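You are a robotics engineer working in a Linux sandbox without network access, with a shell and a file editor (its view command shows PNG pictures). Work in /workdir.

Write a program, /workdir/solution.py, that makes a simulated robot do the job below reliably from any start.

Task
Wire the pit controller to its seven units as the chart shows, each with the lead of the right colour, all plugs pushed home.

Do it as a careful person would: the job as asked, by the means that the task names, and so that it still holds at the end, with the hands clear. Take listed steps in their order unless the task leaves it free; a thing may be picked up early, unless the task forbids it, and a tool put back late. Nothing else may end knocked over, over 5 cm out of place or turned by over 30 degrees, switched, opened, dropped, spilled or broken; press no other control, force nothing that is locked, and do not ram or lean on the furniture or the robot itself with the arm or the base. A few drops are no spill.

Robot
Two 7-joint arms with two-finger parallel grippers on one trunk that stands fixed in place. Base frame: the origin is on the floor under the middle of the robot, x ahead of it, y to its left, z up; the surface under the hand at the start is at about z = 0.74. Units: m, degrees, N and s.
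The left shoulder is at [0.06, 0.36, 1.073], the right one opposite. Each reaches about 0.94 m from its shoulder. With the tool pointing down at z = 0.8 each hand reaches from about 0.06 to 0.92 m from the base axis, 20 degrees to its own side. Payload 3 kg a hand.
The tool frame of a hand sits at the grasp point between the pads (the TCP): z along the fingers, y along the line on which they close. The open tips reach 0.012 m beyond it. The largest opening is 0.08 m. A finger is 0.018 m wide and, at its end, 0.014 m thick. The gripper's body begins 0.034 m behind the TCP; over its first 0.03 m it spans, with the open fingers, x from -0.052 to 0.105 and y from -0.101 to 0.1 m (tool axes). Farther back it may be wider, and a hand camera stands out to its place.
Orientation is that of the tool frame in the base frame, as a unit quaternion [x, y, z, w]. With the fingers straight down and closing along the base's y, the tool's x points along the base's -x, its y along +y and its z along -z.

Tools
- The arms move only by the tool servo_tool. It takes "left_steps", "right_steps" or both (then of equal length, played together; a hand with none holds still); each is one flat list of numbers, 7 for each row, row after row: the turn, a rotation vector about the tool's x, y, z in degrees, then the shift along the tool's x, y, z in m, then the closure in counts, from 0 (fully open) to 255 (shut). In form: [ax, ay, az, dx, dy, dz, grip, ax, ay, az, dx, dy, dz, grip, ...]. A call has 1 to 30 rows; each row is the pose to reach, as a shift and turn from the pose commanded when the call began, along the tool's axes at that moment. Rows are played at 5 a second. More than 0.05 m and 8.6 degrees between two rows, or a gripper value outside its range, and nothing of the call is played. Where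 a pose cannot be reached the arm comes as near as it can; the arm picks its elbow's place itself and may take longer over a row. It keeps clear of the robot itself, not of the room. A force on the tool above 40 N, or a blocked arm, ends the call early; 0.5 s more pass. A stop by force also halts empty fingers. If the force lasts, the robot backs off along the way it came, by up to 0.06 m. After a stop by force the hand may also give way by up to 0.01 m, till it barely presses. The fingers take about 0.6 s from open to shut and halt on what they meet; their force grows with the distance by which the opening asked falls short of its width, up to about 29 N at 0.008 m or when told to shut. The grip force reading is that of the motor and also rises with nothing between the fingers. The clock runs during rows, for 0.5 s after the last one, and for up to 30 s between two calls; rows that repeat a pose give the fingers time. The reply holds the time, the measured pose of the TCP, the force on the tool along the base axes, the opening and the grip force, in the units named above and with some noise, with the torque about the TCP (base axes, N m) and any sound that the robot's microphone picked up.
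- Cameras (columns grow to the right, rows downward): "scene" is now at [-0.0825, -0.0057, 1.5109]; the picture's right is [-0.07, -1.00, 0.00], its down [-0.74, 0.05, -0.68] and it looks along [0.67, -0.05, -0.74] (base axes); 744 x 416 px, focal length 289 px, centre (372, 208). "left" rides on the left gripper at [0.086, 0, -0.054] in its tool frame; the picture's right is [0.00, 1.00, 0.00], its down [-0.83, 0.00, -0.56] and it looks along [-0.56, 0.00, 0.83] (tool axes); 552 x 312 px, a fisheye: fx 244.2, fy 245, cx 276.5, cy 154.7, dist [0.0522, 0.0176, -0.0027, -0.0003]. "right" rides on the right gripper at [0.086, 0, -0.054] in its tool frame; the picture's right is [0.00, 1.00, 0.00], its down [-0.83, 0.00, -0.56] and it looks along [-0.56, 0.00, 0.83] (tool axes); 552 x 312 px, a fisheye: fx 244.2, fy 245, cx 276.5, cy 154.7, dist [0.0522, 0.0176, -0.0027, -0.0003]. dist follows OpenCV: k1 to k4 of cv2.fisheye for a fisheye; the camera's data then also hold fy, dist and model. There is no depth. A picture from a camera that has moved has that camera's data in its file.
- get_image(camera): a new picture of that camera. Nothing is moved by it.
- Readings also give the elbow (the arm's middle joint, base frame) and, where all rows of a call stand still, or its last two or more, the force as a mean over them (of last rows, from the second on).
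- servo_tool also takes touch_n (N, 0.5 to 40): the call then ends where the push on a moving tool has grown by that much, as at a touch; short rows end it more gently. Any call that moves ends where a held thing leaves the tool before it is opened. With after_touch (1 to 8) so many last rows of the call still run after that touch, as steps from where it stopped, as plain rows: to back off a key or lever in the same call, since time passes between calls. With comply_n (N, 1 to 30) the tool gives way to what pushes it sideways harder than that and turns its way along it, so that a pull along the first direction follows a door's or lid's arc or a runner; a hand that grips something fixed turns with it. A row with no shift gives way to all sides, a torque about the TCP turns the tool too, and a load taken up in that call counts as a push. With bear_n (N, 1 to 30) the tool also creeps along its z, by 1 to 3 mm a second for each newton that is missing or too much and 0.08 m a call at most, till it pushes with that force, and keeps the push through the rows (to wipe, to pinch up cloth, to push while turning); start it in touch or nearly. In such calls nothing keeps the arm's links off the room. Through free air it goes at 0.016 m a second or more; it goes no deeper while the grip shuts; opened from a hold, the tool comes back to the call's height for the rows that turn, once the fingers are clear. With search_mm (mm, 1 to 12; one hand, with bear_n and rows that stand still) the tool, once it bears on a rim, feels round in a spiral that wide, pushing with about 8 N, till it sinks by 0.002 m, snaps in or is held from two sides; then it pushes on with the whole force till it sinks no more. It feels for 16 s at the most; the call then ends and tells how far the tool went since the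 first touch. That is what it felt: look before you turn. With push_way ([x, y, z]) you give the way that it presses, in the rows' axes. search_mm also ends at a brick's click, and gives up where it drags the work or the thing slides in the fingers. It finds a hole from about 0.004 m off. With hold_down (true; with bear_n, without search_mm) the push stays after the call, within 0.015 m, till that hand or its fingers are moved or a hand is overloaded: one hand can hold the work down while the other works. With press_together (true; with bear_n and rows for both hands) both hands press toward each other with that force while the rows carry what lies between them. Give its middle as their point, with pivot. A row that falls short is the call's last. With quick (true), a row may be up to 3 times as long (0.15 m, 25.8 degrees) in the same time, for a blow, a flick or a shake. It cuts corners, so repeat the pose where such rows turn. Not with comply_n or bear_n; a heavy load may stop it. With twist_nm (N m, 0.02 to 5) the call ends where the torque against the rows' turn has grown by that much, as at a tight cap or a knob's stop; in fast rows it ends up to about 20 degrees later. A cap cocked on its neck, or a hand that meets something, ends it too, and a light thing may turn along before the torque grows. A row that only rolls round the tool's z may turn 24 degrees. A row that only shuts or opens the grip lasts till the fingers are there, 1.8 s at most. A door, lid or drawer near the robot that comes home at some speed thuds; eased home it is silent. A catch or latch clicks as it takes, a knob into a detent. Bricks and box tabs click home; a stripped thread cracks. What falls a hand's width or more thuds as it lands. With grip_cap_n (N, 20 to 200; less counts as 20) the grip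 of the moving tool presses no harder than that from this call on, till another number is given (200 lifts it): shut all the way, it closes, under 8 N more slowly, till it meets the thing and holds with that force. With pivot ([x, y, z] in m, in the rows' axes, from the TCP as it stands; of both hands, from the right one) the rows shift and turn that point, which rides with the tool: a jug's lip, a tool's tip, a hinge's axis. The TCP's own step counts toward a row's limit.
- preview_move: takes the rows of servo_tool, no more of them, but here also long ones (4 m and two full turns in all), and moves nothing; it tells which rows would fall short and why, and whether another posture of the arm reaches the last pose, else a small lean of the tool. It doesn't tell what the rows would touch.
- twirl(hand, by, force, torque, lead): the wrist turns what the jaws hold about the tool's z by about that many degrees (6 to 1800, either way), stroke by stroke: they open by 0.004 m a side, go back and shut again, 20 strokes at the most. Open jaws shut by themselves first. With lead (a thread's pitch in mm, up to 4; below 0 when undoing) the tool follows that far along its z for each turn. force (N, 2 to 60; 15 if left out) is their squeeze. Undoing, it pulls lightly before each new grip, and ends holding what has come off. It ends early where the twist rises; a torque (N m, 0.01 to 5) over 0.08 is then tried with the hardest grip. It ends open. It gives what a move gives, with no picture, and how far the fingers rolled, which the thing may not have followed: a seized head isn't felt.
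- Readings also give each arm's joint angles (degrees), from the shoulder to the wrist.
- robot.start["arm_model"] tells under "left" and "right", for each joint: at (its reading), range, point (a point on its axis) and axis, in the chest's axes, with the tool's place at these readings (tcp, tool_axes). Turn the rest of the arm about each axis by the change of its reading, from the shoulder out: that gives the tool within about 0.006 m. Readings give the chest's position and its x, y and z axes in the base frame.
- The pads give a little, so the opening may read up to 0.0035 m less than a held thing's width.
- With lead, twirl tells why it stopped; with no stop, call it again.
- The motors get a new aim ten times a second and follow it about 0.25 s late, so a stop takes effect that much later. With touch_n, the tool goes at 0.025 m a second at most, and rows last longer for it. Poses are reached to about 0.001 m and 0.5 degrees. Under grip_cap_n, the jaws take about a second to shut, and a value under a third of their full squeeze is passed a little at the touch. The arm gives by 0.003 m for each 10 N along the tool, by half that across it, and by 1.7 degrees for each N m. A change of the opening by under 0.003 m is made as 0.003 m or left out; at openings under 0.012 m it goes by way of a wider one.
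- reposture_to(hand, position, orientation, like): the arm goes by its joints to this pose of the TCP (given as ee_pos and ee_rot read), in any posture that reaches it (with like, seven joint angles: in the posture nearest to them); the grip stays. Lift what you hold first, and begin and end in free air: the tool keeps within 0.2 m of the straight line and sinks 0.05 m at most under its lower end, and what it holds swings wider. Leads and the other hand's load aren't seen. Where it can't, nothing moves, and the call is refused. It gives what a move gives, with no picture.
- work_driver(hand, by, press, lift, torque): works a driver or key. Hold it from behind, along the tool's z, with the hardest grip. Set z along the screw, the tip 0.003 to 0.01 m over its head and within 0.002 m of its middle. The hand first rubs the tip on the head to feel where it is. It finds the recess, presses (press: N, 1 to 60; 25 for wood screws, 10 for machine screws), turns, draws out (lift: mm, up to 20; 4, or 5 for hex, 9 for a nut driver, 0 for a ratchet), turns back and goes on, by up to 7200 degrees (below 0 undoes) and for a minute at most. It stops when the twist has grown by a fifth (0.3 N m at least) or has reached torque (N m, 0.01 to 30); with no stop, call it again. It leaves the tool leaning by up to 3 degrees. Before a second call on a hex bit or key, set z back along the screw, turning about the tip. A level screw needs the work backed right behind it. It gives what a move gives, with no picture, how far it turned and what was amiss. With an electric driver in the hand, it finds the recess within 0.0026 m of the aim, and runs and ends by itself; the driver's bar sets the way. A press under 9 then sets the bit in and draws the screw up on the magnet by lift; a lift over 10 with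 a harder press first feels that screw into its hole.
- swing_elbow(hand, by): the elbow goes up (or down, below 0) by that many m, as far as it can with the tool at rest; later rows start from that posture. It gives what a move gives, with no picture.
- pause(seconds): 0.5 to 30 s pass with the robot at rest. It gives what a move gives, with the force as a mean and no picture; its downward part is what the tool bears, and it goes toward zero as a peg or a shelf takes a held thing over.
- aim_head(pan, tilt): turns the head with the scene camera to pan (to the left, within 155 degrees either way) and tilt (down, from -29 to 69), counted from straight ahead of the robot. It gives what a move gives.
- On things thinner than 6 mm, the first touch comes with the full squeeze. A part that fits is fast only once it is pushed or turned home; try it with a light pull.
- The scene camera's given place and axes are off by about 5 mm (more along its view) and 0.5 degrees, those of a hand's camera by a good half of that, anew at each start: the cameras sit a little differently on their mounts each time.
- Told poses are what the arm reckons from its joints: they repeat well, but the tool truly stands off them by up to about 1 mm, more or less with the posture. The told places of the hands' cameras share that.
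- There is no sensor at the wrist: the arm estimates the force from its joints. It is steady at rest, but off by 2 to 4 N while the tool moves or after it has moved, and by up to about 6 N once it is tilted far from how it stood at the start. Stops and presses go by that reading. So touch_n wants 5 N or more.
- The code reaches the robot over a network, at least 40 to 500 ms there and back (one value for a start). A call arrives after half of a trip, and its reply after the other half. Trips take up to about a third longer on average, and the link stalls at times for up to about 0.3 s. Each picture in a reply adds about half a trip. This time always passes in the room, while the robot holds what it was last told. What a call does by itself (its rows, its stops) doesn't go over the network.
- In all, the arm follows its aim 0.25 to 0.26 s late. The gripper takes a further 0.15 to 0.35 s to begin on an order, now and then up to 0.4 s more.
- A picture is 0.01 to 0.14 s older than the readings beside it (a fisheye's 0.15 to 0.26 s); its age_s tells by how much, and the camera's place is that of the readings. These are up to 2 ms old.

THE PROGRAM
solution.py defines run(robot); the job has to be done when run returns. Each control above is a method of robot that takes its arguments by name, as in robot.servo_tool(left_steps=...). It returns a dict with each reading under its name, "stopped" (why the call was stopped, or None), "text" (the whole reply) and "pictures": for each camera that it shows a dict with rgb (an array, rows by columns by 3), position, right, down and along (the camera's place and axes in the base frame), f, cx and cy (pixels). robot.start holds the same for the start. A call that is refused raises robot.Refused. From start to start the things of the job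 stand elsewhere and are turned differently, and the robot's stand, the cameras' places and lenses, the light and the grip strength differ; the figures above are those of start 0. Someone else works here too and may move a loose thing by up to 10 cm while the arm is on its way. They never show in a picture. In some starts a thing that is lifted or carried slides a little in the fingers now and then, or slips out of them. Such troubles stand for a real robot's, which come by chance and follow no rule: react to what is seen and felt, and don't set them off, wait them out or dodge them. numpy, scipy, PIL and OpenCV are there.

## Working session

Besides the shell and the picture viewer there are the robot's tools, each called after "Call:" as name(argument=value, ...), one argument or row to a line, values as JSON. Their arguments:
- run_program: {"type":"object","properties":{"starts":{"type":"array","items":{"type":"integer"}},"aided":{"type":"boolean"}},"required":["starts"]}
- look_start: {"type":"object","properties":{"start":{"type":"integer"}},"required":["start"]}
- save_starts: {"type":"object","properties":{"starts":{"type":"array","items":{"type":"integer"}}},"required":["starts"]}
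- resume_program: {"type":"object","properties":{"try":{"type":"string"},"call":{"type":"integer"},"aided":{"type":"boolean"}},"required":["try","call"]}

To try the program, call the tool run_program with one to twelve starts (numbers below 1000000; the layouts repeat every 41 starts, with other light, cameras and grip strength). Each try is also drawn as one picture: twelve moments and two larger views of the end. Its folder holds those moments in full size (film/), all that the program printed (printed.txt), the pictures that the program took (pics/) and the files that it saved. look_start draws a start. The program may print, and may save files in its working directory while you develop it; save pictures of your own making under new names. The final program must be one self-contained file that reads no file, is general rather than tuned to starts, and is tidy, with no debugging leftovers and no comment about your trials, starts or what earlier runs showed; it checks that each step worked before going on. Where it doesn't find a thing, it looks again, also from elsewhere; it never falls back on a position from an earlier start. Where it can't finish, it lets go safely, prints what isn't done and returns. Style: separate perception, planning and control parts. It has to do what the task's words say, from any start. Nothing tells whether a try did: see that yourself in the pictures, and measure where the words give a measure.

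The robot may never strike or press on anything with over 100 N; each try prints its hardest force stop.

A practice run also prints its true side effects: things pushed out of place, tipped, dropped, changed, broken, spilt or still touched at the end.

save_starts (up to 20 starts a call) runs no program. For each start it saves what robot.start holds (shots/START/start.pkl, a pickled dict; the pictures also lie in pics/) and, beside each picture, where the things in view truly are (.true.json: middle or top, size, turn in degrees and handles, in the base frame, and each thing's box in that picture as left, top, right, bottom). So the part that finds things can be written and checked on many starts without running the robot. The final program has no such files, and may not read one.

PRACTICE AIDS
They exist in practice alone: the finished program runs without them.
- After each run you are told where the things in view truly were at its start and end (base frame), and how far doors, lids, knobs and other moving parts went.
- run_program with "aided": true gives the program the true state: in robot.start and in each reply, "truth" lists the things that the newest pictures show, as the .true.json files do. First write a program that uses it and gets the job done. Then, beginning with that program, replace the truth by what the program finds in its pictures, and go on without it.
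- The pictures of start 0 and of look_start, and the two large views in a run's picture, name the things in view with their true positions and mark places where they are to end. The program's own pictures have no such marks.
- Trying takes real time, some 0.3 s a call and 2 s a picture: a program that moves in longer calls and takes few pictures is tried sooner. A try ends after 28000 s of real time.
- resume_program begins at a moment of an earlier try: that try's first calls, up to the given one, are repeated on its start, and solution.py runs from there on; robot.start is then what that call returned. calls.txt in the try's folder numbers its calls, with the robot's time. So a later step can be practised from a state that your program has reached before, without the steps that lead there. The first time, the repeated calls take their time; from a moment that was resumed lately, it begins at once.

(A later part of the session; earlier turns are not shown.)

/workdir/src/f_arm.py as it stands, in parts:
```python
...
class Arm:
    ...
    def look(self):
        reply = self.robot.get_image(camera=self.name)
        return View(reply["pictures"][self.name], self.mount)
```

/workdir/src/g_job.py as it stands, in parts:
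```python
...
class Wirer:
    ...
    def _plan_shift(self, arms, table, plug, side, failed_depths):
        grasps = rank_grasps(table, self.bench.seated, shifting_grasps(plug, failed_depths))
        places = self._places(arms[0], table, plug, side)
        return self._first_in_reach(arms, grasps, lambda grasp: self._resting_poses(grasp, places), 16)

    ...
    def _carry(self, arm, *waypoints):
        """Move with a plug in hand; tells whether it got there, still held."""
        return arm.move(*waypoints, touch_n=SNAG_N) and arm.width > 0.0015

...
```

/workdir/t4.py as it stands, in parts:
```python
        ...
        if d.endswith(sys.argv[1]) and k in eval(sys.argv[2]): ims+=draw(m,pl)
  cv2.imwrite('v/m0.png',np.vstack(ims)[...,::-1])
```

```bash
cd /workdir && cut -c1-210 runs/010_start0/trace.txt | grep -v -E "_holds.*True|_carry.*True|_pick .*-> -?0.00[01]|_plan_insertion.*\((left|right) G|_insert .*True" | head -90
```

```text
3-33 t43 survey <<run_path>._Recorder object at 0x7f529012fa10> (left right) 0.0000 -> . 
34-33 t43 wiring_order Row(x=np.float64(0.7253318399274331), y=np.float64(-0.075737 {'yellow': (np.float64(0.10799999999999998), np.float64(0.19 {'yellow': [Plug(colour='yellow', centre=array([0.6071357, 0 -> (
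34-35 t52 _find yellow -> ((left right) . yellow(s0.344 o0.117 h-18 q0.82) 0.1907) 
37-45 t80 _plug_in left G(d26 turn0 tilt30 w30 c0.00) 0.1907 -> True  | w24.2 [s0.191 o0.069 z0.862] snap 
34-45 t80 seat_next_plug yellow -> True 
46-47 t82 _find yellow -> ((left right) . yellow(s0.389 o0.096 h34 q0.81) 0.1080) 
49-57 t116 _plug_in left G(d26 turn0 tilt30 w30 c0.00) 0.1080 -> True  | w24.2 [s0.109 o0.069 z0.861] snap 
46-57 t116 seat_next_plug yellow -> True 
58-61 t128 _find red -> ((right left) . red(s-0.071 o0.111 h-8 q0.83) 0.0360) 
63-71 t155 _plug_in right G(d26 turn0 tilt30 w30 c0.00) 0.0360 -> True  | w24.2 [s0.038 o0.068 z0.861] snap 
58-71 t155 seat_next_plug red -> True 
72-74 t163 _find red -> ((left right) . red(s-0.123 o0.117 h-35 q0.80) 0.2859) 
76-84 t200 _plug_in left G(d26 turn0 tilt30 w30 c0.00) 0.2859 -> True  | w24.2 [s0.286 o0.069 z0.863] snap 
72-84 t200 seat_next_plug red -> True 
85-87 t206 _find white -> ((right left) . white(s-0.022 o0.104 h4 q0.58) -0.0720) 
89-97 t231 _plug_in right G(d26 turn0 tilt30 w30 c0.00) -0.0720 -> True  | w24.2 [s-0.071 o0.071 z0.863] snap 
85-97 t231 seat_next_plug white -> True 
98-99 t233 _find white -> ((right left) . white(s0.034 o0.102 h17 q0.61) -0.4051) 
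105-105 t262 _holds right G(d26 turn0 tilt30 w30 c0.00) -> False  | w14.3 [s-0.405 o0.064 z0.792] snap 
106-109 t280 _put_down right G(d26 turn0 tilt30 w30 c0.00) ([s-0.162 o0.133 z0.760] .) -> None  | w30.1 [s-0.162 o0.133 z0.879] snap 
101-109 t280 _plug_in right G(d26 turn0 tilt30 w30 c0.00) -0.4051 -> False  | w30.1 [s-0.162 o0.133 z0.879] snap 
110-111 t282 _find white -> ((right left) . white(s-0.173 o0.113 h-49 q0.62) -0.4051) 
118-120 t314 _insert right G(d26 turn0 tilt30 w30 c0.00) -0.4051 -> False  | w14.3 [s-0.404 o0.071 z0.794]  
121-124 t324 _put_down right G(d26 turn0 tilt30 w30 c0.00) ([s-0.400 o0.133 z0.760] .) -> None  | w30.4 [s-0.400 o0.133 z0.880]  
113-124 t324 _plug_in right G(d26 turn0 tilt30 w30 c0.00) -0.4051 -> False  | w30.4 [s-0.400 o0.133 z0.880]  
125-126 t327 _find white -> ((right left) . white(s-0.384 o0.119 h-69 q0.65) -0.4051) 
127-127 t327 _plan_shift (right left) white(s-0.384 o0.119 h-69 q0.65) -0.4051 () -> (right G(d6 turn0 tilt30 w28 c0.34) ([s-0.412 o0.133 z0.760] .)) 
132-135 t348 _put_down right G(d6 turn0 tilt30 w28 c0.34) ([s-0.412 o0.133 z0.760] .) -> None  | w28.2 [s-0.412 o0.132 z0.879]  
128-135 t348 _shift right G(d6 turn0 tilt30 w28 c0.34) ([s-0.412 o0.133 z0.760] .) -> True  | w28.2 [s-0.412 o0.132 z0.879]  
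136-137 t350 _find white -> ((right left) . white(s-0.409 o0.136 h-58 q0.63) -0.4051) 
139-147 t375 _plug_in right G(d26 turn20 tilt30 w38 c0.80) -0.4051 -> True  | w24.2 [s-0.405 o0.068 z0.861] snap 
98-147 t375 seat_next_plug white -> True 
148-149 t378 _find green -> ((right left) . green(s-0.248 o0.057 h-26 q0.77) -0.2549) 
151-159 t401 _plug_in right G(d26 turn0 tilt30 w30 c0.00) -0.2549 -> True  | w24.2 [s-0.255 o0.068 z0.861] snap 
148-159 t401 seat_next_plug green -> True 
160-161 t403 _find green -> ((right left) . green(s-0.307 o0.068 h-1 q0.77) 0.0000) 
163-171 t450 _plug_in right G(d26 turn20 tilt30 w38 c1.13) 0.0000 -> True  | w24.2 [s-0.000 o0.070 z0.861] snap 
160-171 t450 seat_next_plug green -> True 
172-173 t452 _find purple -> ((right left) . purple(s-0.272 o0.209 h23 q0.76) -0.1799) 
175-183 t482 _plug_in right G(d26 turn0 tilt30 w30 c0.00) -0.1799 -> True  | w24.2 [s-0.179 o0.068 z0.862] snap 
172-183 t482 seat_next_plug purple -> True 
184-185 t485 _find purple -> ((right left) . purple(s-0.359 o0.182 h-66 q0.72) -0.0360) 
187-195 t523 _plug_in right G(d26 turn0 tilt30 w30 c0.00) -0.0360 -> True  | w24.2 [s-0.035 o0.069 z0.862] snap 
184-195 t523 seat_next_plug purple -> True 
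196-197 t525 _find blue -> ((right left) . blue(s0.223 o0.163 h-27 q0.77) -0.1080) 
199-207 t562 _plug_in right G(d26 turn0 tilt30 w30 c0.21) -0.1080 -> True  | w24.2 [s-0.106 o0.069 z0.862] snap 
196-207 t562 seat_next_plug blue -> True 
208-209 t564 _find blue -> ((right left) . blue(s0.229 o0.151 h78 q0.75) -0.3298) 
216-218 t606 _insert right G(d26 turn0 tilt30 w30 c0.00) -0.3298 -> False  | w13.9 [s-0.330 o0.070 z0.794]  
219-222 t626 _put_down right G(d26 turn0 tilt30 w30 c0.00) ([s-0.037 o0.133 z0.760] .) -> None  | w30.1 [s-0.038 o0.134 z0.880]  
211-222 t626 _plug_in right G(d26 turn0 tilt30 w30 c0.00) -0.3298 -> False  | w30.1 [s-0.038 o0.134 z0.880]  
223-224 t628 _find blue -> ((right left) . blue(s-0.035 o0.106 h26 q0.74) -0.3298) 
226-234 t662 _plug_in right G(d26 turn0 tilt30 w30 c0.00) -0.3298 -> True  | w24.2 [s-0.330 o0.071 z0.861] snap 
208-234 t662 seat_next_plug blue -> True 
235-236 t665 _find black -> ((right left) . black(s0.142 o0.139 h-21 q0.83) 0.0720) 
237-236 t665 _plan_insertion (right left) black(s0.142 o0.139 h-21 q0.83) 0.0720 1.5000 -> None 
237-237 t665 _plan_shift (right left) black(s0.142 o0.139 h-21 q0.83) 0.0720 () -> (right G(d13 turn0 tilt0 w28 c3.60) ([s0.100 o0.160 z0.757] .)) 
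238-239 t670 _pick right G(d13 turn0 tilt0 w28 c3.60) -> None  | w28.5 [s0.143 o0.138 z0.772] snap stopped in row 8 (right hand): the force on the to
238-241 t672 _shift right G(d13 turn0 tilt0 w28 c3.60) ([s0.100 o0.160 z0.757] .) -> False  | w28.5 [s0.142 o0.139 z0.879] snap 
242-243 t675 _find black -> ((right left) . black(s0.142 o0.135 h-20 q0.71) 0.0720) 
244-243 t675 _plan_insertion (right left) black(s0.142 o0.135 h-20 q0.71) 0.0720 1.5000 -> None 
244-244 t675 _plan_shift (right left) black(s0.142 o0.135 h-20 q0.71) 0.0720 (0.0130) -> (right G(d13 turn0 tilt0 w28 c6.84) ([s0.113 o0.160 z0.757] .)) 
245-246 t680 _pick right G(d13 turn0 tilt0 w28 c6.84) -> None  | w28.5 [s0.142 o0.135 z0.772] snap stopped in row 8 (right hand): the force on the to
245-248 t683 _shift right G(d13 turn0 tilt0 w28 c6.84) ([s0.113 o0.160 z0.757] .) -> False  | w28.5 [s0.141 o0.136 z0.879] snap 
249-250 t684 _find black -> ((right left) . black(s0.142 o0.133 h-17 q0.69) 0.0720) 
251-250 t684 _plan_insertion (right left) black(s0.142 o0.133 h-17 q0.69) 0.0720 1.5000 -> None 
251-251 t684 _plan_shift (right left) black(s0.142 o0.133 h-17 q0.69) 0.0720 (0.0130 0.0130) -> (right G(d26 turn0 tilt0 w28 c7.08) ([s0.113 o0.173 z0.757] .)) 
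252-253 t690 _pick right G(d26 turn0 tilt0 w28 c7.08) -> None  | w28.5 [s0.146 o0.145 z0.771] snap stopped in row 8 (right hand): the force on the to
252-255 t692 _shift right G(d26 turn0 tilt0 w28 c7.08) ([s0.113 o0.173 z0.757] .) -> False  | w28.2 [s0.145 o0.146 z0.879] snap 
256-257 t693 _find black -> ((right left) . black(s0.140 o0.132 h-21 q0.72) 0.0720) 
258-257 t693 _plan_insertion (right left) black(s0.140 o0.132 h-21 q0.72) 0.0720 1.5000 -> None 
258-258 t693 _plan_shift (right left) black(s0.140 o0.132 h-21 q0.72) 0.0720 (0.0130 0.0130 0.0260) -> (right G(d70 turn0 tilt0 w20 c7.70) ([s0.113 o0.217 z0.753] .)) 
259-261 t700 _pick right G(d70 turn0 tilt0 w20 c7.70) -> 0.0026  | w3.1 [s0.161 o0.185 z0.756] snap 
262-262 t702 _carry right -> False  | w3.1 [s0.165 o0.190 z0.764] snap stopped in row 1 (right hand): the force on the to
263-263 t705 _carry right -> False  | w3.1 [s0.161 o0.190 z0.823] snap stopped in row 3 (right hand): the force on the to
263-266 t713 _put_down right G(d70 turn0 tilt0 w20 c7.70) ([s0.113 o0.217 z0.753] .) -> None  | w20.1 [s0.162 o0.193 z0.875] snap 
259-266 t713 _shift right G(d70 turn0 tilt0 w20 c7.70) ([s0.113 o0.217 z0.753] .) -> True  | w20.1 [s0.162 o0.193 z0.875] snap 
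267-270 t716 _find black -> ((right left) . black(s0.137 o0.128 h-30 q0.69) 0.0720) 
271-270 t716 _plan_insertion (right left) black(s0.137 o0.128 h-30 q0.69) 0.0720 3.5000 -> None 
271-271 t716 _plan_shift (right left) black(s0.137 o0.128 h-30 q0.69) 0.0720 (0.0130 0.0130 0.0260 0.0700) -> (right G(d70 turn15 tilt0 w26 c8.73) ([s0.113 o0.217 z0.753] .)) 
275-275 t725 _carry right -> False  | w3.4 [s0.170 o0.184 z0.762] snap stopped in row 1 (right hand): the force on the to
276-276 t728 _carry right -> False  | w3.4 [s0.168 o0.180 z0.823] snap stopped in row 3 (right hand): the force on the to
276-279 t734 _put_down right G(d70 turn15 tilt0 w26 c8.73) ([s0.113 o0.217 z0.753] .) -> None  | w26.4 [s0.168 o0.183 z0.879] snap 
272-279 t734 _shift right G(d70 turn15 tilt0 w26 c8.73) ([s0.113 o0.217 z0.753] .) -> True  | w26.4 [s0.168 o0.183 z0.879] snap 
280-283 t738 _find black -> ((right left) . black(s0.134 o0.127 h10 q0.76) 0.0720) 
285-286 t744 _pick right G(d28 turn20 tilt30 w38 c4.17) -> None  | w37.8 [s0.133 o0.141 z0.771] snap stopped in row 9 (right hand): the force on the to
285-288 t746 _plug_in right G(d28 turn20 tilt30 w38 c4.17) 0.0720 -> False  | w37.8 [s0.131 o0.142 z0.879] snap 
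289-290 t748 _find black -> ((right left) . black(s0.135 o0.129 h11 q0.77) 0.0720) 
292-293 t754 _pick right G(d28 turn0 tilt30 w22 c0.66) -> None  | w22.0 [s0.131 o0.143 z0.770] snap stopped in row 9 (right hand): the force on the to
292-295 t756 _plug_in right G(d28 turn0 tilt30 w22 c0.66) 0.0720 -> False  | w22.0 [s0.131 o0.143 z0.880] snap 
```

View /workdir/runs/010_start0/film.png

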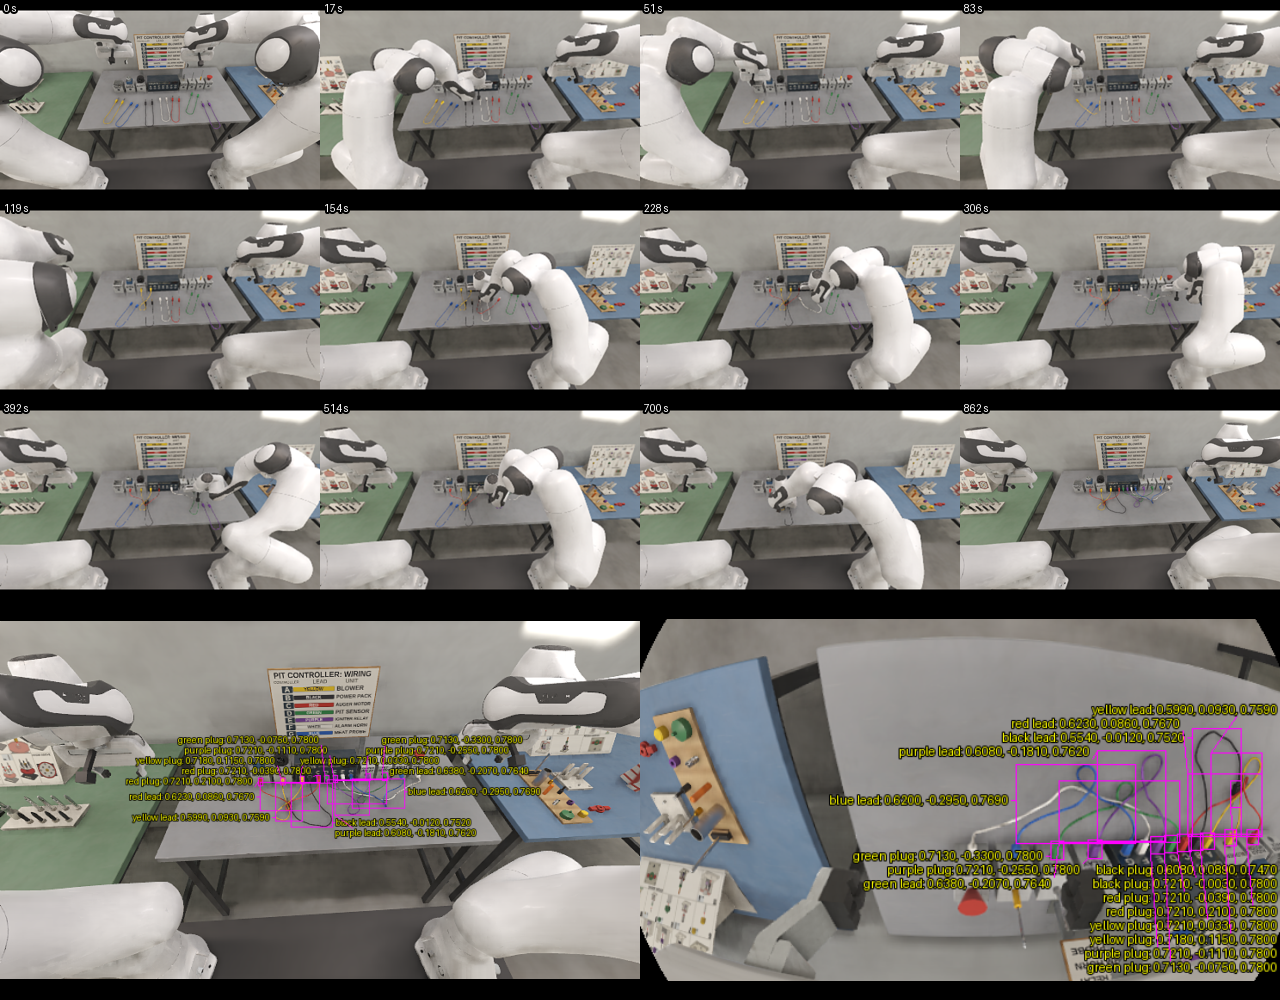

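```bash
cd /workdir && cat > hv.py <<'EOF'
"""hv.py RUN [calls|hover|gun] : montage of hand pictures by call index"""
import pickle,cv2,numpy as np,sys
d=sys.argv[1]; log=pickle.load(open(f'runs/{d}/log.pkl','rb'))
P=[(i,c,p,r) for i,(n,kw,r) in enumerate(log) if n=='get_image' for c,p in r['pictures'].items() if c!='scene']
mode=sys.argv[2]
if mode=='hover': P=[x for x in P if x[0]>33 and x[3][x[1]+'_ee_pos'][2]>0.85]
elif mode=='gun': P=[x for x in P if x[0]>33 and x[3][x[1]+'_ee_pos'][2]<0.85]
else: P=[min(P,key=lambda x:abs(x[0]-k)) for k in eval(mode)]
if len(sys.argv)>3: P=eval('P['+sys.argv[3]+']')
ims=[]
for i,c,p,r in P:
    im=p['rgb'][::-1,::-1]
    im=(im[20:170,186:366] if mode=='gun' else im[40:,46:506] if mode=='hover' else im).copy()
    cv2.putText(im,f'{i}{c[0]}',(3,13),0,.5,(255,0,0),1); ims.append(im)
cols=8 if mode=='gun' else 3 if mode=='hover' or len(ims)>4 else 2
while len(ims)%cols: ims.append(ims[0]*0)
cv2.imwrite('v/m0.png',np.vstack([np.hstack(ims[j:j+cols]) for j in range(0,len(ims),cols)])[...,::-1])
EOF
python3 hv.py 010_start0 hover "1:19"; python3 - <<'EOF'
import pickle
for s in (0,5,26):
    log=pickle.load(open(f'/workdir/runs/010_start{s}/log.pkl','rb'))
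    print(s,[(i,r['heard']) for i,(n,kw,r) in enumerate(log) if r.get('heard') and r['heard']!='snap'])
    print([(i,r['stopped'][:150]) for i,(n,kw,r) in enumerate(log) if r.get('stopped') and 'grew' not in r['stopped'] and 'grown' not in r['stopped']][:8])
EOF
```

```text
0 []
[(42, "stopped in row 7 (left hand): the force on the tool changed by as much as was asked; the commanded pose now lies on the row's line, as far along as th"), (43, 'stopped in row 5 (left hand): it sank and bears again, or is held from two sides; the commanded pose is now the measured one'), (54, "stopped in row 6 (left hand): the force on the tool changed by as much as was asked; the commanded pose now lies on the row's line, as far along as th"), (55, 'stopped in row 5 (left hand): it sank and bears again, or is held from two sides; the commanded pose is now the measured one'), (68, "stopped in row 7 (right hand): the force on the tool changed by as much as was asked; the commanded pose now lies on the row's line, as far along as t"), (69, 'stopped in row 5 (right hand): it sank and bears again, or is held from two sides; the commanded pose is now the measured one'), (81, "stopped in row 6 (left hand): the force on the tool changed by as much as was asked; the commanded pose now lies on the row's line, as far along as th"), (82, 'stopped in row 5 (left hand): it sank and bears again, or is held from two sides; the commanded pose is now the measured one')]
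5 [(82, 'pop')]
[(42, "stopped in row 8 (right hand): the force on the tool changed by as much as was asked; the commanded pose now lies on the row's line, as far along as t"), (43, 'stopped in row 5 (right hand): it sank and bears again, or is held from two sides; the commanded pose is now the measured one'), (54, "stopped in row 8 (right hand): the force on the tool changed by as much as was asked; the commanded pose now lies on the row's line, as far along as t"), (55, 'stopped in row 5 (right hand): it sank and bears again, or is held from two sides; the commanded pose is now the measured one'), (66, "stopped in row 4 (right hand): the force on the tool changed by as much as was asked; the commanded pose now lies on the row's line, as far along as t"), (67, 'stopped in row 5 (right hand): it sank and bears again, or is held from two sides; the commanded pose is now the measured one'), (80, "stopped in row 3 (left hand): the force on the tool changed by as much as was asked; the commanded pose now lies on the row's line, as far along as th"), (81, 'stopped in row 5 (left hand): it sank and bears again, or is held from two sides; the commanded pose is now the measured one')]
26 [(294, 'thud')]
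[(42, "stopped in row 8 (right hand): the force on the tool changed by as much as was asked; the commanded pose now lies on the row's line, as far along as t"), (43, 'stopped in row 5 (right hand): it sank and bears again, or is held from two sides; the commanded pose is now the measured one'), (65, "stopped in row 9 (right hand): the force on the tool changed by as much as was asked; the commanded pose now lies on the row's line, as far along as t"), (80, "stopped in row 8 (right hand): the force on the tool changed by as much as was asked; the commanded pose now lies on the row's line, as far along as t"), (81, 'stopped in row 5 (right hand): it sank and bears again, or is held from two sides; the commanded pose is now the measured one'), (141, "stopped in row 6 (right hand): the force on the tool changed by as much as was asked; the commanded pose now lies on the row's line, as far along as t"), (142, 'stopped in row 5 (right hand): it sank and bears again, or is held from two sides; the commanded pose is now the measured one'), (154, "stopped in row 6 (left hand): the force on the tool changed by as much as was asked; the commanded pose now lies on the row's line, as far along as th")]Traceback (most recent call last):
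  File "/workdir/hv.py", line 6, in <module>
    if mode=='hover': P=[x for x in P if x[0]>33 and x[3][x[1]+'_ee_pos'][2]>0.85]
                                                     ~~~~^^^^^^^^^^^^^^^^
KeyError: 'left_ee_pos'
```

View /workdir/v/m0.png

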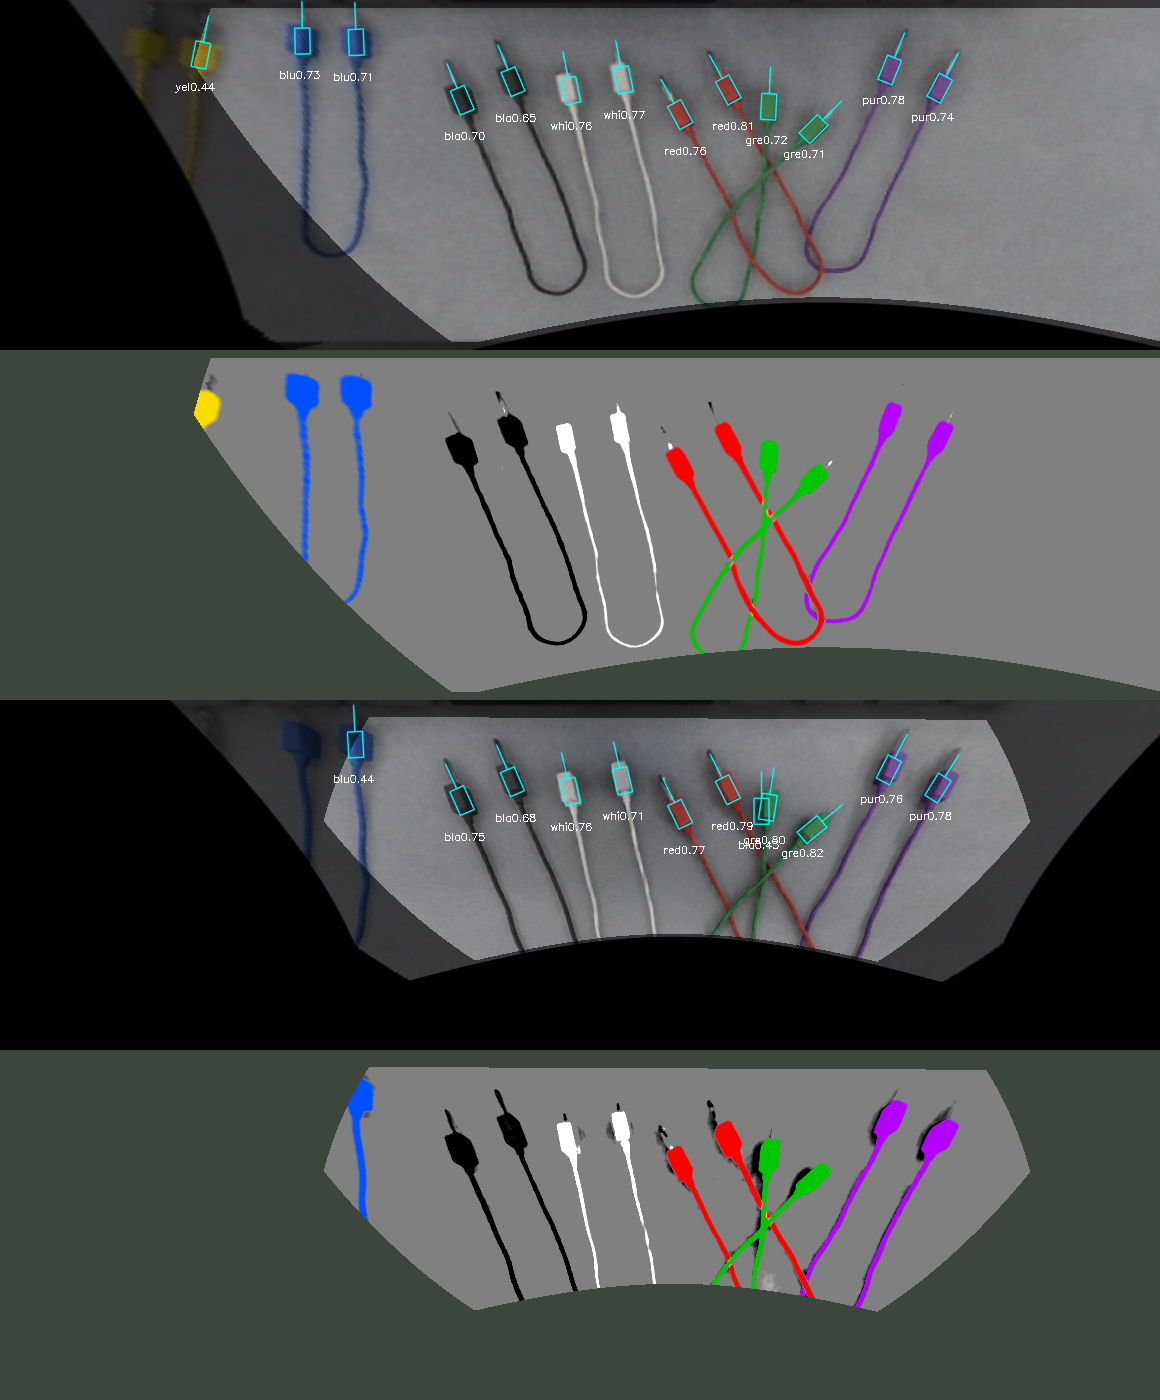

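```bash
cd /workdir && sed -i "s/x\[3\]\[x\[1\]+'_ee_pos'\]\[2\]/x[2]['position'][2]/" hv.py && python3 hv.py 010_start0 hover "1:19"
```

```text
(no output)
```

View /workdir/v/m0.png

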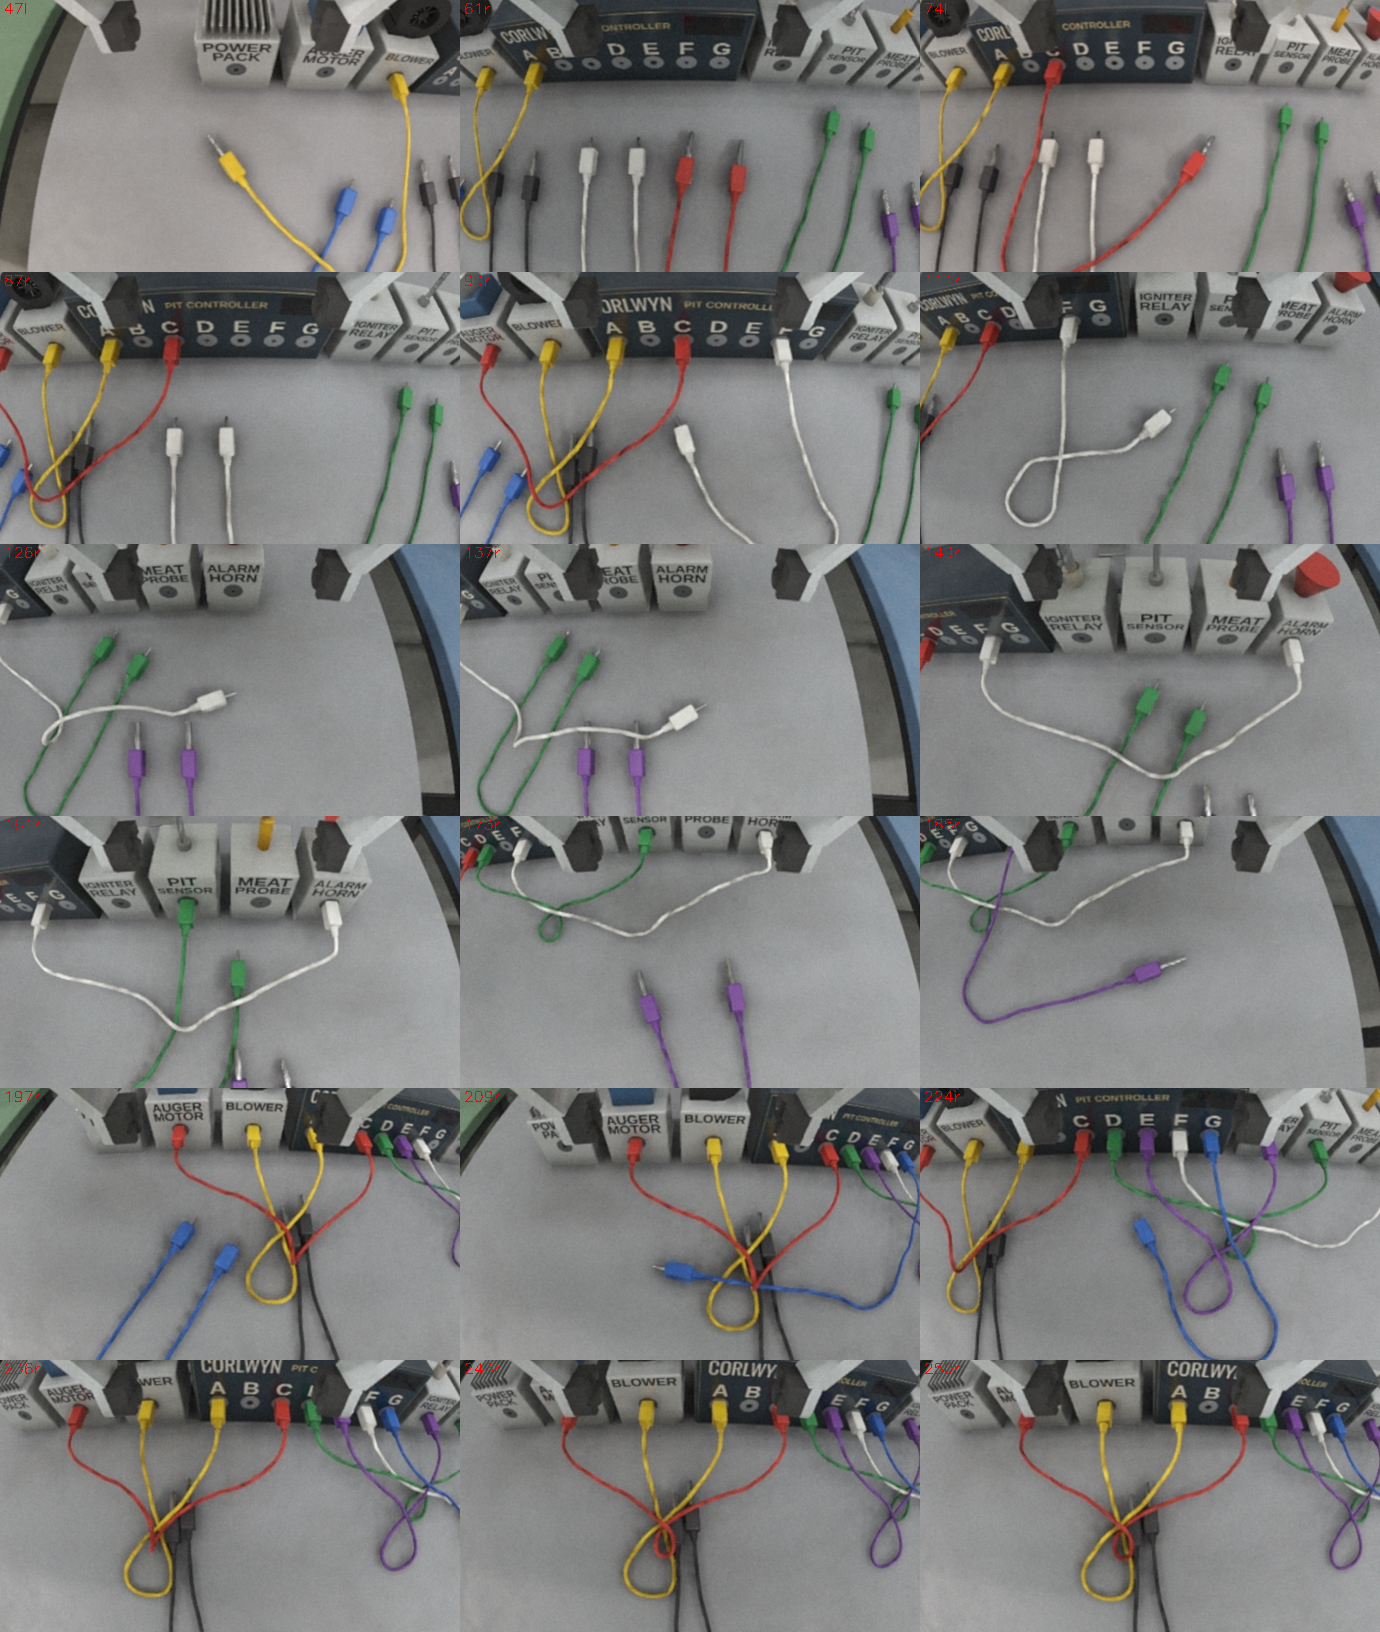

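```bash
cd /workdir && cat > tr.sh <<'EOF'
#!/bin/bash
# tr.sh RUN : short trace
grep -v -E "_holds.*-> True|_carry.*-> True|_pick .*-> -?0.00[01]|_plan_insertion|_insert .*-> True|survey|wiring_order|_put_down|_plan_shift.*G\(|seat_next.*True" runs/$1/trace.txt | sed -E 's/\(\((left right|right left)\) \. //; s/stopped in row [0-9]+ \((left|right) hand\)://; s/ the force on the.*/ STOP/; s/ snap//; s/0\.([0-9])/.\1/g; s/tilt30 //; s/turn0 //' | cut -c1-150
EOF
chmod +x tr.sh; ./tr.sh 010_start5 | head -75; python3 hv.py 010_start5 hover "0:36:2"
```

```text
34-35 t60 _find blue -> blue(s.195 o.129 h14 q.79) -.1080) 
37-45 t96 _plug_in right G(d26 w30 c.33) -.1080 -> True  | w24.1 [s-.110 o.068 z.863] 
46-47 t100 _find blue -> blue(s.214 o.147 h76 q.74) -.3301) 
49-57 t145 _plug_in right G(d26 w30 c.00) -.3301 -> True  | w24.1 [s-.331 o.068 z.863] 
58-59 t150 _find black -> black(s.147 o.075 h-34 q.76) .0720) 
61-69 t180 _plug_in right G(d26 w30 c.00) .0720 -> True  | w24.1 [s.071 o.069 z.862] 
70-73 t194 _find black -> black(s.094 o.070 h-22 q.69) .3855) 
80-82 t228 _insert left G(d26 w30 c.09) .3855 -> False  | w13.7 [s.384 o.070 z.793]pop 
75-86 t239 _plug_in left G(d26 w30 c.09) .3855 -> False  | w29.7 [s.400 o.133 z.879]pop 
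87-88 t242 _find black -> black(s.402 o.117 h46 q.70) .3855) 
95-97 t267 _insert left G(d26 w30 c.00) .3855 -> False  | w14.0 [s.384 o.071 z.793]  
90-101 t278 _plug_in left G(d26 w30 c.00) .3855 -> False  | w3.2 [s.387 o.133 z.880]  
102-103 t281 _find black -> black(s.387 o.122 h37 q.68) .3855) 
105-112 t304 _shift left G(d6 w28 c.19) ([s.413 o.133 z.760] .) -> True  | w28.3 [s.412 o.132 z.879]  
113-114 t306 _find black -> black(s.407 o.142 h44 q.74) .3855) 
126-133 t331 _shift left G(d20 tilt0 w28 c.42) ([s.388 o.107 z.757] .) -> True  | w28.3 [s.387 o.107 z.880]  
134-135 t333 _find black -> black(s.386 o.100 h17 q.65) .3855) 
142-144 t360 _insert left G(d26 w22 c.41) .3855 -> False  | w14.0 [s.384 o.071 z.793]  
137-148 t371 _plug_in left G(d26 w22 c.41) .3855 -> False  | w22.1 [s.386 o.134 z.880]  
149-150 t374 _find black -> black(s.390 o.119 h22 q.66) .3855) 
160-167 t397 _shift left G(d34 tilt0 w28 c.81) ([s.413 o.161 z.757] .) -> True  | w28.0 [s.411 o.160 z.879]  
168-169 t399 _find black -> black(s.399 o.181 h56 q.72) .3855) 
177-184 t426 _shift left G(d46 tilt0 w20 c1.68) ([s.388 o.153 z.753] .) -> True  | w19.6 [s.388 o.152 z.880]  
185-186 t427 _find black -> black(s.400 o.148 h39 q.72) .3855) 
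188-196 t457 _plug_in left G(d26 w30 c.00) .3855 -> True  | w24.1 [s.383 o.068 z.861] 
197-198 t460 _find yellow -> yellow(s.290 o.103 h6 q.85) .1903) 
200-208 t492 _plug_in left G(d26 w30 c.01) .1903 -> True  | w24.1 [s.189 o.069 z.863] 
209-210 t494 _find yellow -> yellow(s.342 o.105 h32 q.80) .1080) 
212-220 t526 _plug_in left G(d26 w30 c.00) .1080 -> True  | w24.1 [s.107 o.070 z.863] 
221-222 t529 _find red -> red(s-.112 o.118 h22 q.76) .0360) 
229-231 t560 _insert left G(d26 w22 c1.01) .0360 -> False  | w14.0 [s.035 o.072 z.792]  
224-235 t572 _plug_in left G(d26 w22 c1.01) .0360 -> False  | w22.1 [s.075 o.134 z.880]  
236-237 t574 _find red -> red(s.076 o.120 h11 q.80) .0360) 
239-247 t601 _plug_in left G(d26 w30 c.00) .0360 -> True  | w24.1 [s.035 o.069 z.862] 
248-249 t603 _find red -> red(s-.147 o.108 h-43 q.59) .2854) 
251-259 t645 _plug_in left G(d26 w30 c.00) .2854 -> True  | w24.1 [s.283 o.070 z.863] 
260-261 t648 _find white -> white(s-.027 o.106 h-17 q.64) -.0720) 
268-270 t686 _insert left G(d26 w30 c.00) -.0720 -> False  | w14.3 [s-.071 o.067 z.794]  
263-274 t698 _plug_in left G(d26 w30 c.00) -.0720 -> False  | w3.2 [s-.075 o.134 z.880]  
275-278 t703 _find white -> white(s-.075 o.121 h-2 q.60) -.0720) 
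280-288 t729 _plug_in left G(d26 w30 c.00) -.0720 -> True  | w24.1 [s-.073 o.070 z.863] 
289-292 t740 _find white -> white(s.025 o.086 h10 q.71) -.4058) 
294-302 t782 _plug_in right G(d26 w30 c.00) -.4058 -> True  | w24.1 [s-.405 o.068 z.862] 
303-304 t784 _find green -> green(s-.244 o.031 h11 q.78) -.2551) 
310-310 t800 _holds right G(d26 w30 c.00) -> False  | w14.0 [s-.255 o.063 z.792] 
306-314 t816 _plug_in right G(d26 w30 c.00) -.2551 -> False  | w3.2 [s-.113 o.152 z.880] 
315-316 t818 _find green -> green(s-.178 o.029 h-4 q.79) -.2551) 
318-326 t847 _plug_in right G(d26 w30 c.00) -.2551 -> True  | w24.1 [s-.255 o.069 z.863] 
327-330 t859 _find green -> green(s-.096 o.136 h30 q.81) .0000) 
332-336 t870 _plug_in left G(d26 w30 c.00) .0000 -> False  | w3.2 [s-.103 o.148 z.880] 
337-338 t873 _find green -> green(s-.096 o.138 h31 q.81) .0000) 
340-344 t884 _plug_in left G(d26 w30 c.00) .0000 -> False  | w3.2 [s-.102 o.149 z.880] 
345-346 t887 _find green -> green(s-.095 o.139 h33 q.82) .0000) 
348-355 t908 _shift left G(d6 w28 c.17) ([s-.062 o.113 z.760] .) -> True  | w28.3 [s-.063 o.112 z.880] 
356-357 t911 _find green -> green(s-.061 o.119 h22 q.84) .0000) 
359-363 t922 _plug_in left G(d26 w30 c.00) .0000 -> False  | w3.0 [s-.066 o.131 z.880] 
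364-365 t925 _find green -> green(s-.060 o.120 h23 q.83) .0000) 
367-371 t936 _plug_in left G(d26 w30 c.00) .0000 -> False  | w3.2 [s-.065 o.132 z.880] 
372-373 t939 _find green -> green(s-.059 o.121 h26 q.82) .0000) 
375-382 t959 _shift left G(d20 w28 c.13) ([s-.062 o.167 z.760] .) -> True  | w28.0 [s-.062 o.166 z.880] 
383-384 t962 _find green -> green(s-.058 o.161 h39 q.80) .0000) 
386-390 t973 _plug_in left G(d26 w30 c.00) .0000 -> False  | w3.2 [s-.066 o.171 z.880] 
391-392 t976 _find green -> green(s-.057 o.163 h41 q.81) .0000) 
394-398 t988 _plug_in left G(d26 w30 c.00) .0000 -> False  | w3.2 [s-.065 o.173 z.880] 
327-398 t988 seat_next_plug green -> False 
399-402 t997 _find purple -> purple(s-.360 o.057 h-49 q.77) -.1801) 
404-405 t1005 _pick right G(d26 turn30 w40 c2.26) -> None  | w39.8 [s-.350 o.065 z.782]  STOP
404-407 t1008 _shift right G(d26 turn30 w40 c2.26) ([s-.112 o.153 z.760] .) -> False  | w39.8 [s-.350 o.065 z.879] 
408-409 t1010 _find purple -> purple(s-.360 o.057 h-49 q.77) -.1801) 
411-412 t1017 _pick right G(d34 turn30 w40 c5.64) -> None  | w39.8 [s-.344 o.070 z.776]  STOP
411-414 t1019 _shift right G(d34 turn30 w40 c5.64) ([s-.112 o.161 z.760] .) -> False  | w39.8 [s-.344 o.069 z.879] 
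415-416 t1022 _find purple -> purple(s-.360 o.057 h-49 q.77) -.1801) 
422-422 t1044 _carry right -> False  | w1.4 [s-.112 o.161 z.825] 
418-425 t1050 _shift right G(d34 turn30 w40 c7.67) ([s-.112 o.161 z.760] .) -> True  | w4.0 [s-.112 o.160 z.880] 
426-427 t1053 _find purple -> purple(s-.107 o.145 h42 q.77) -.0360) 
```

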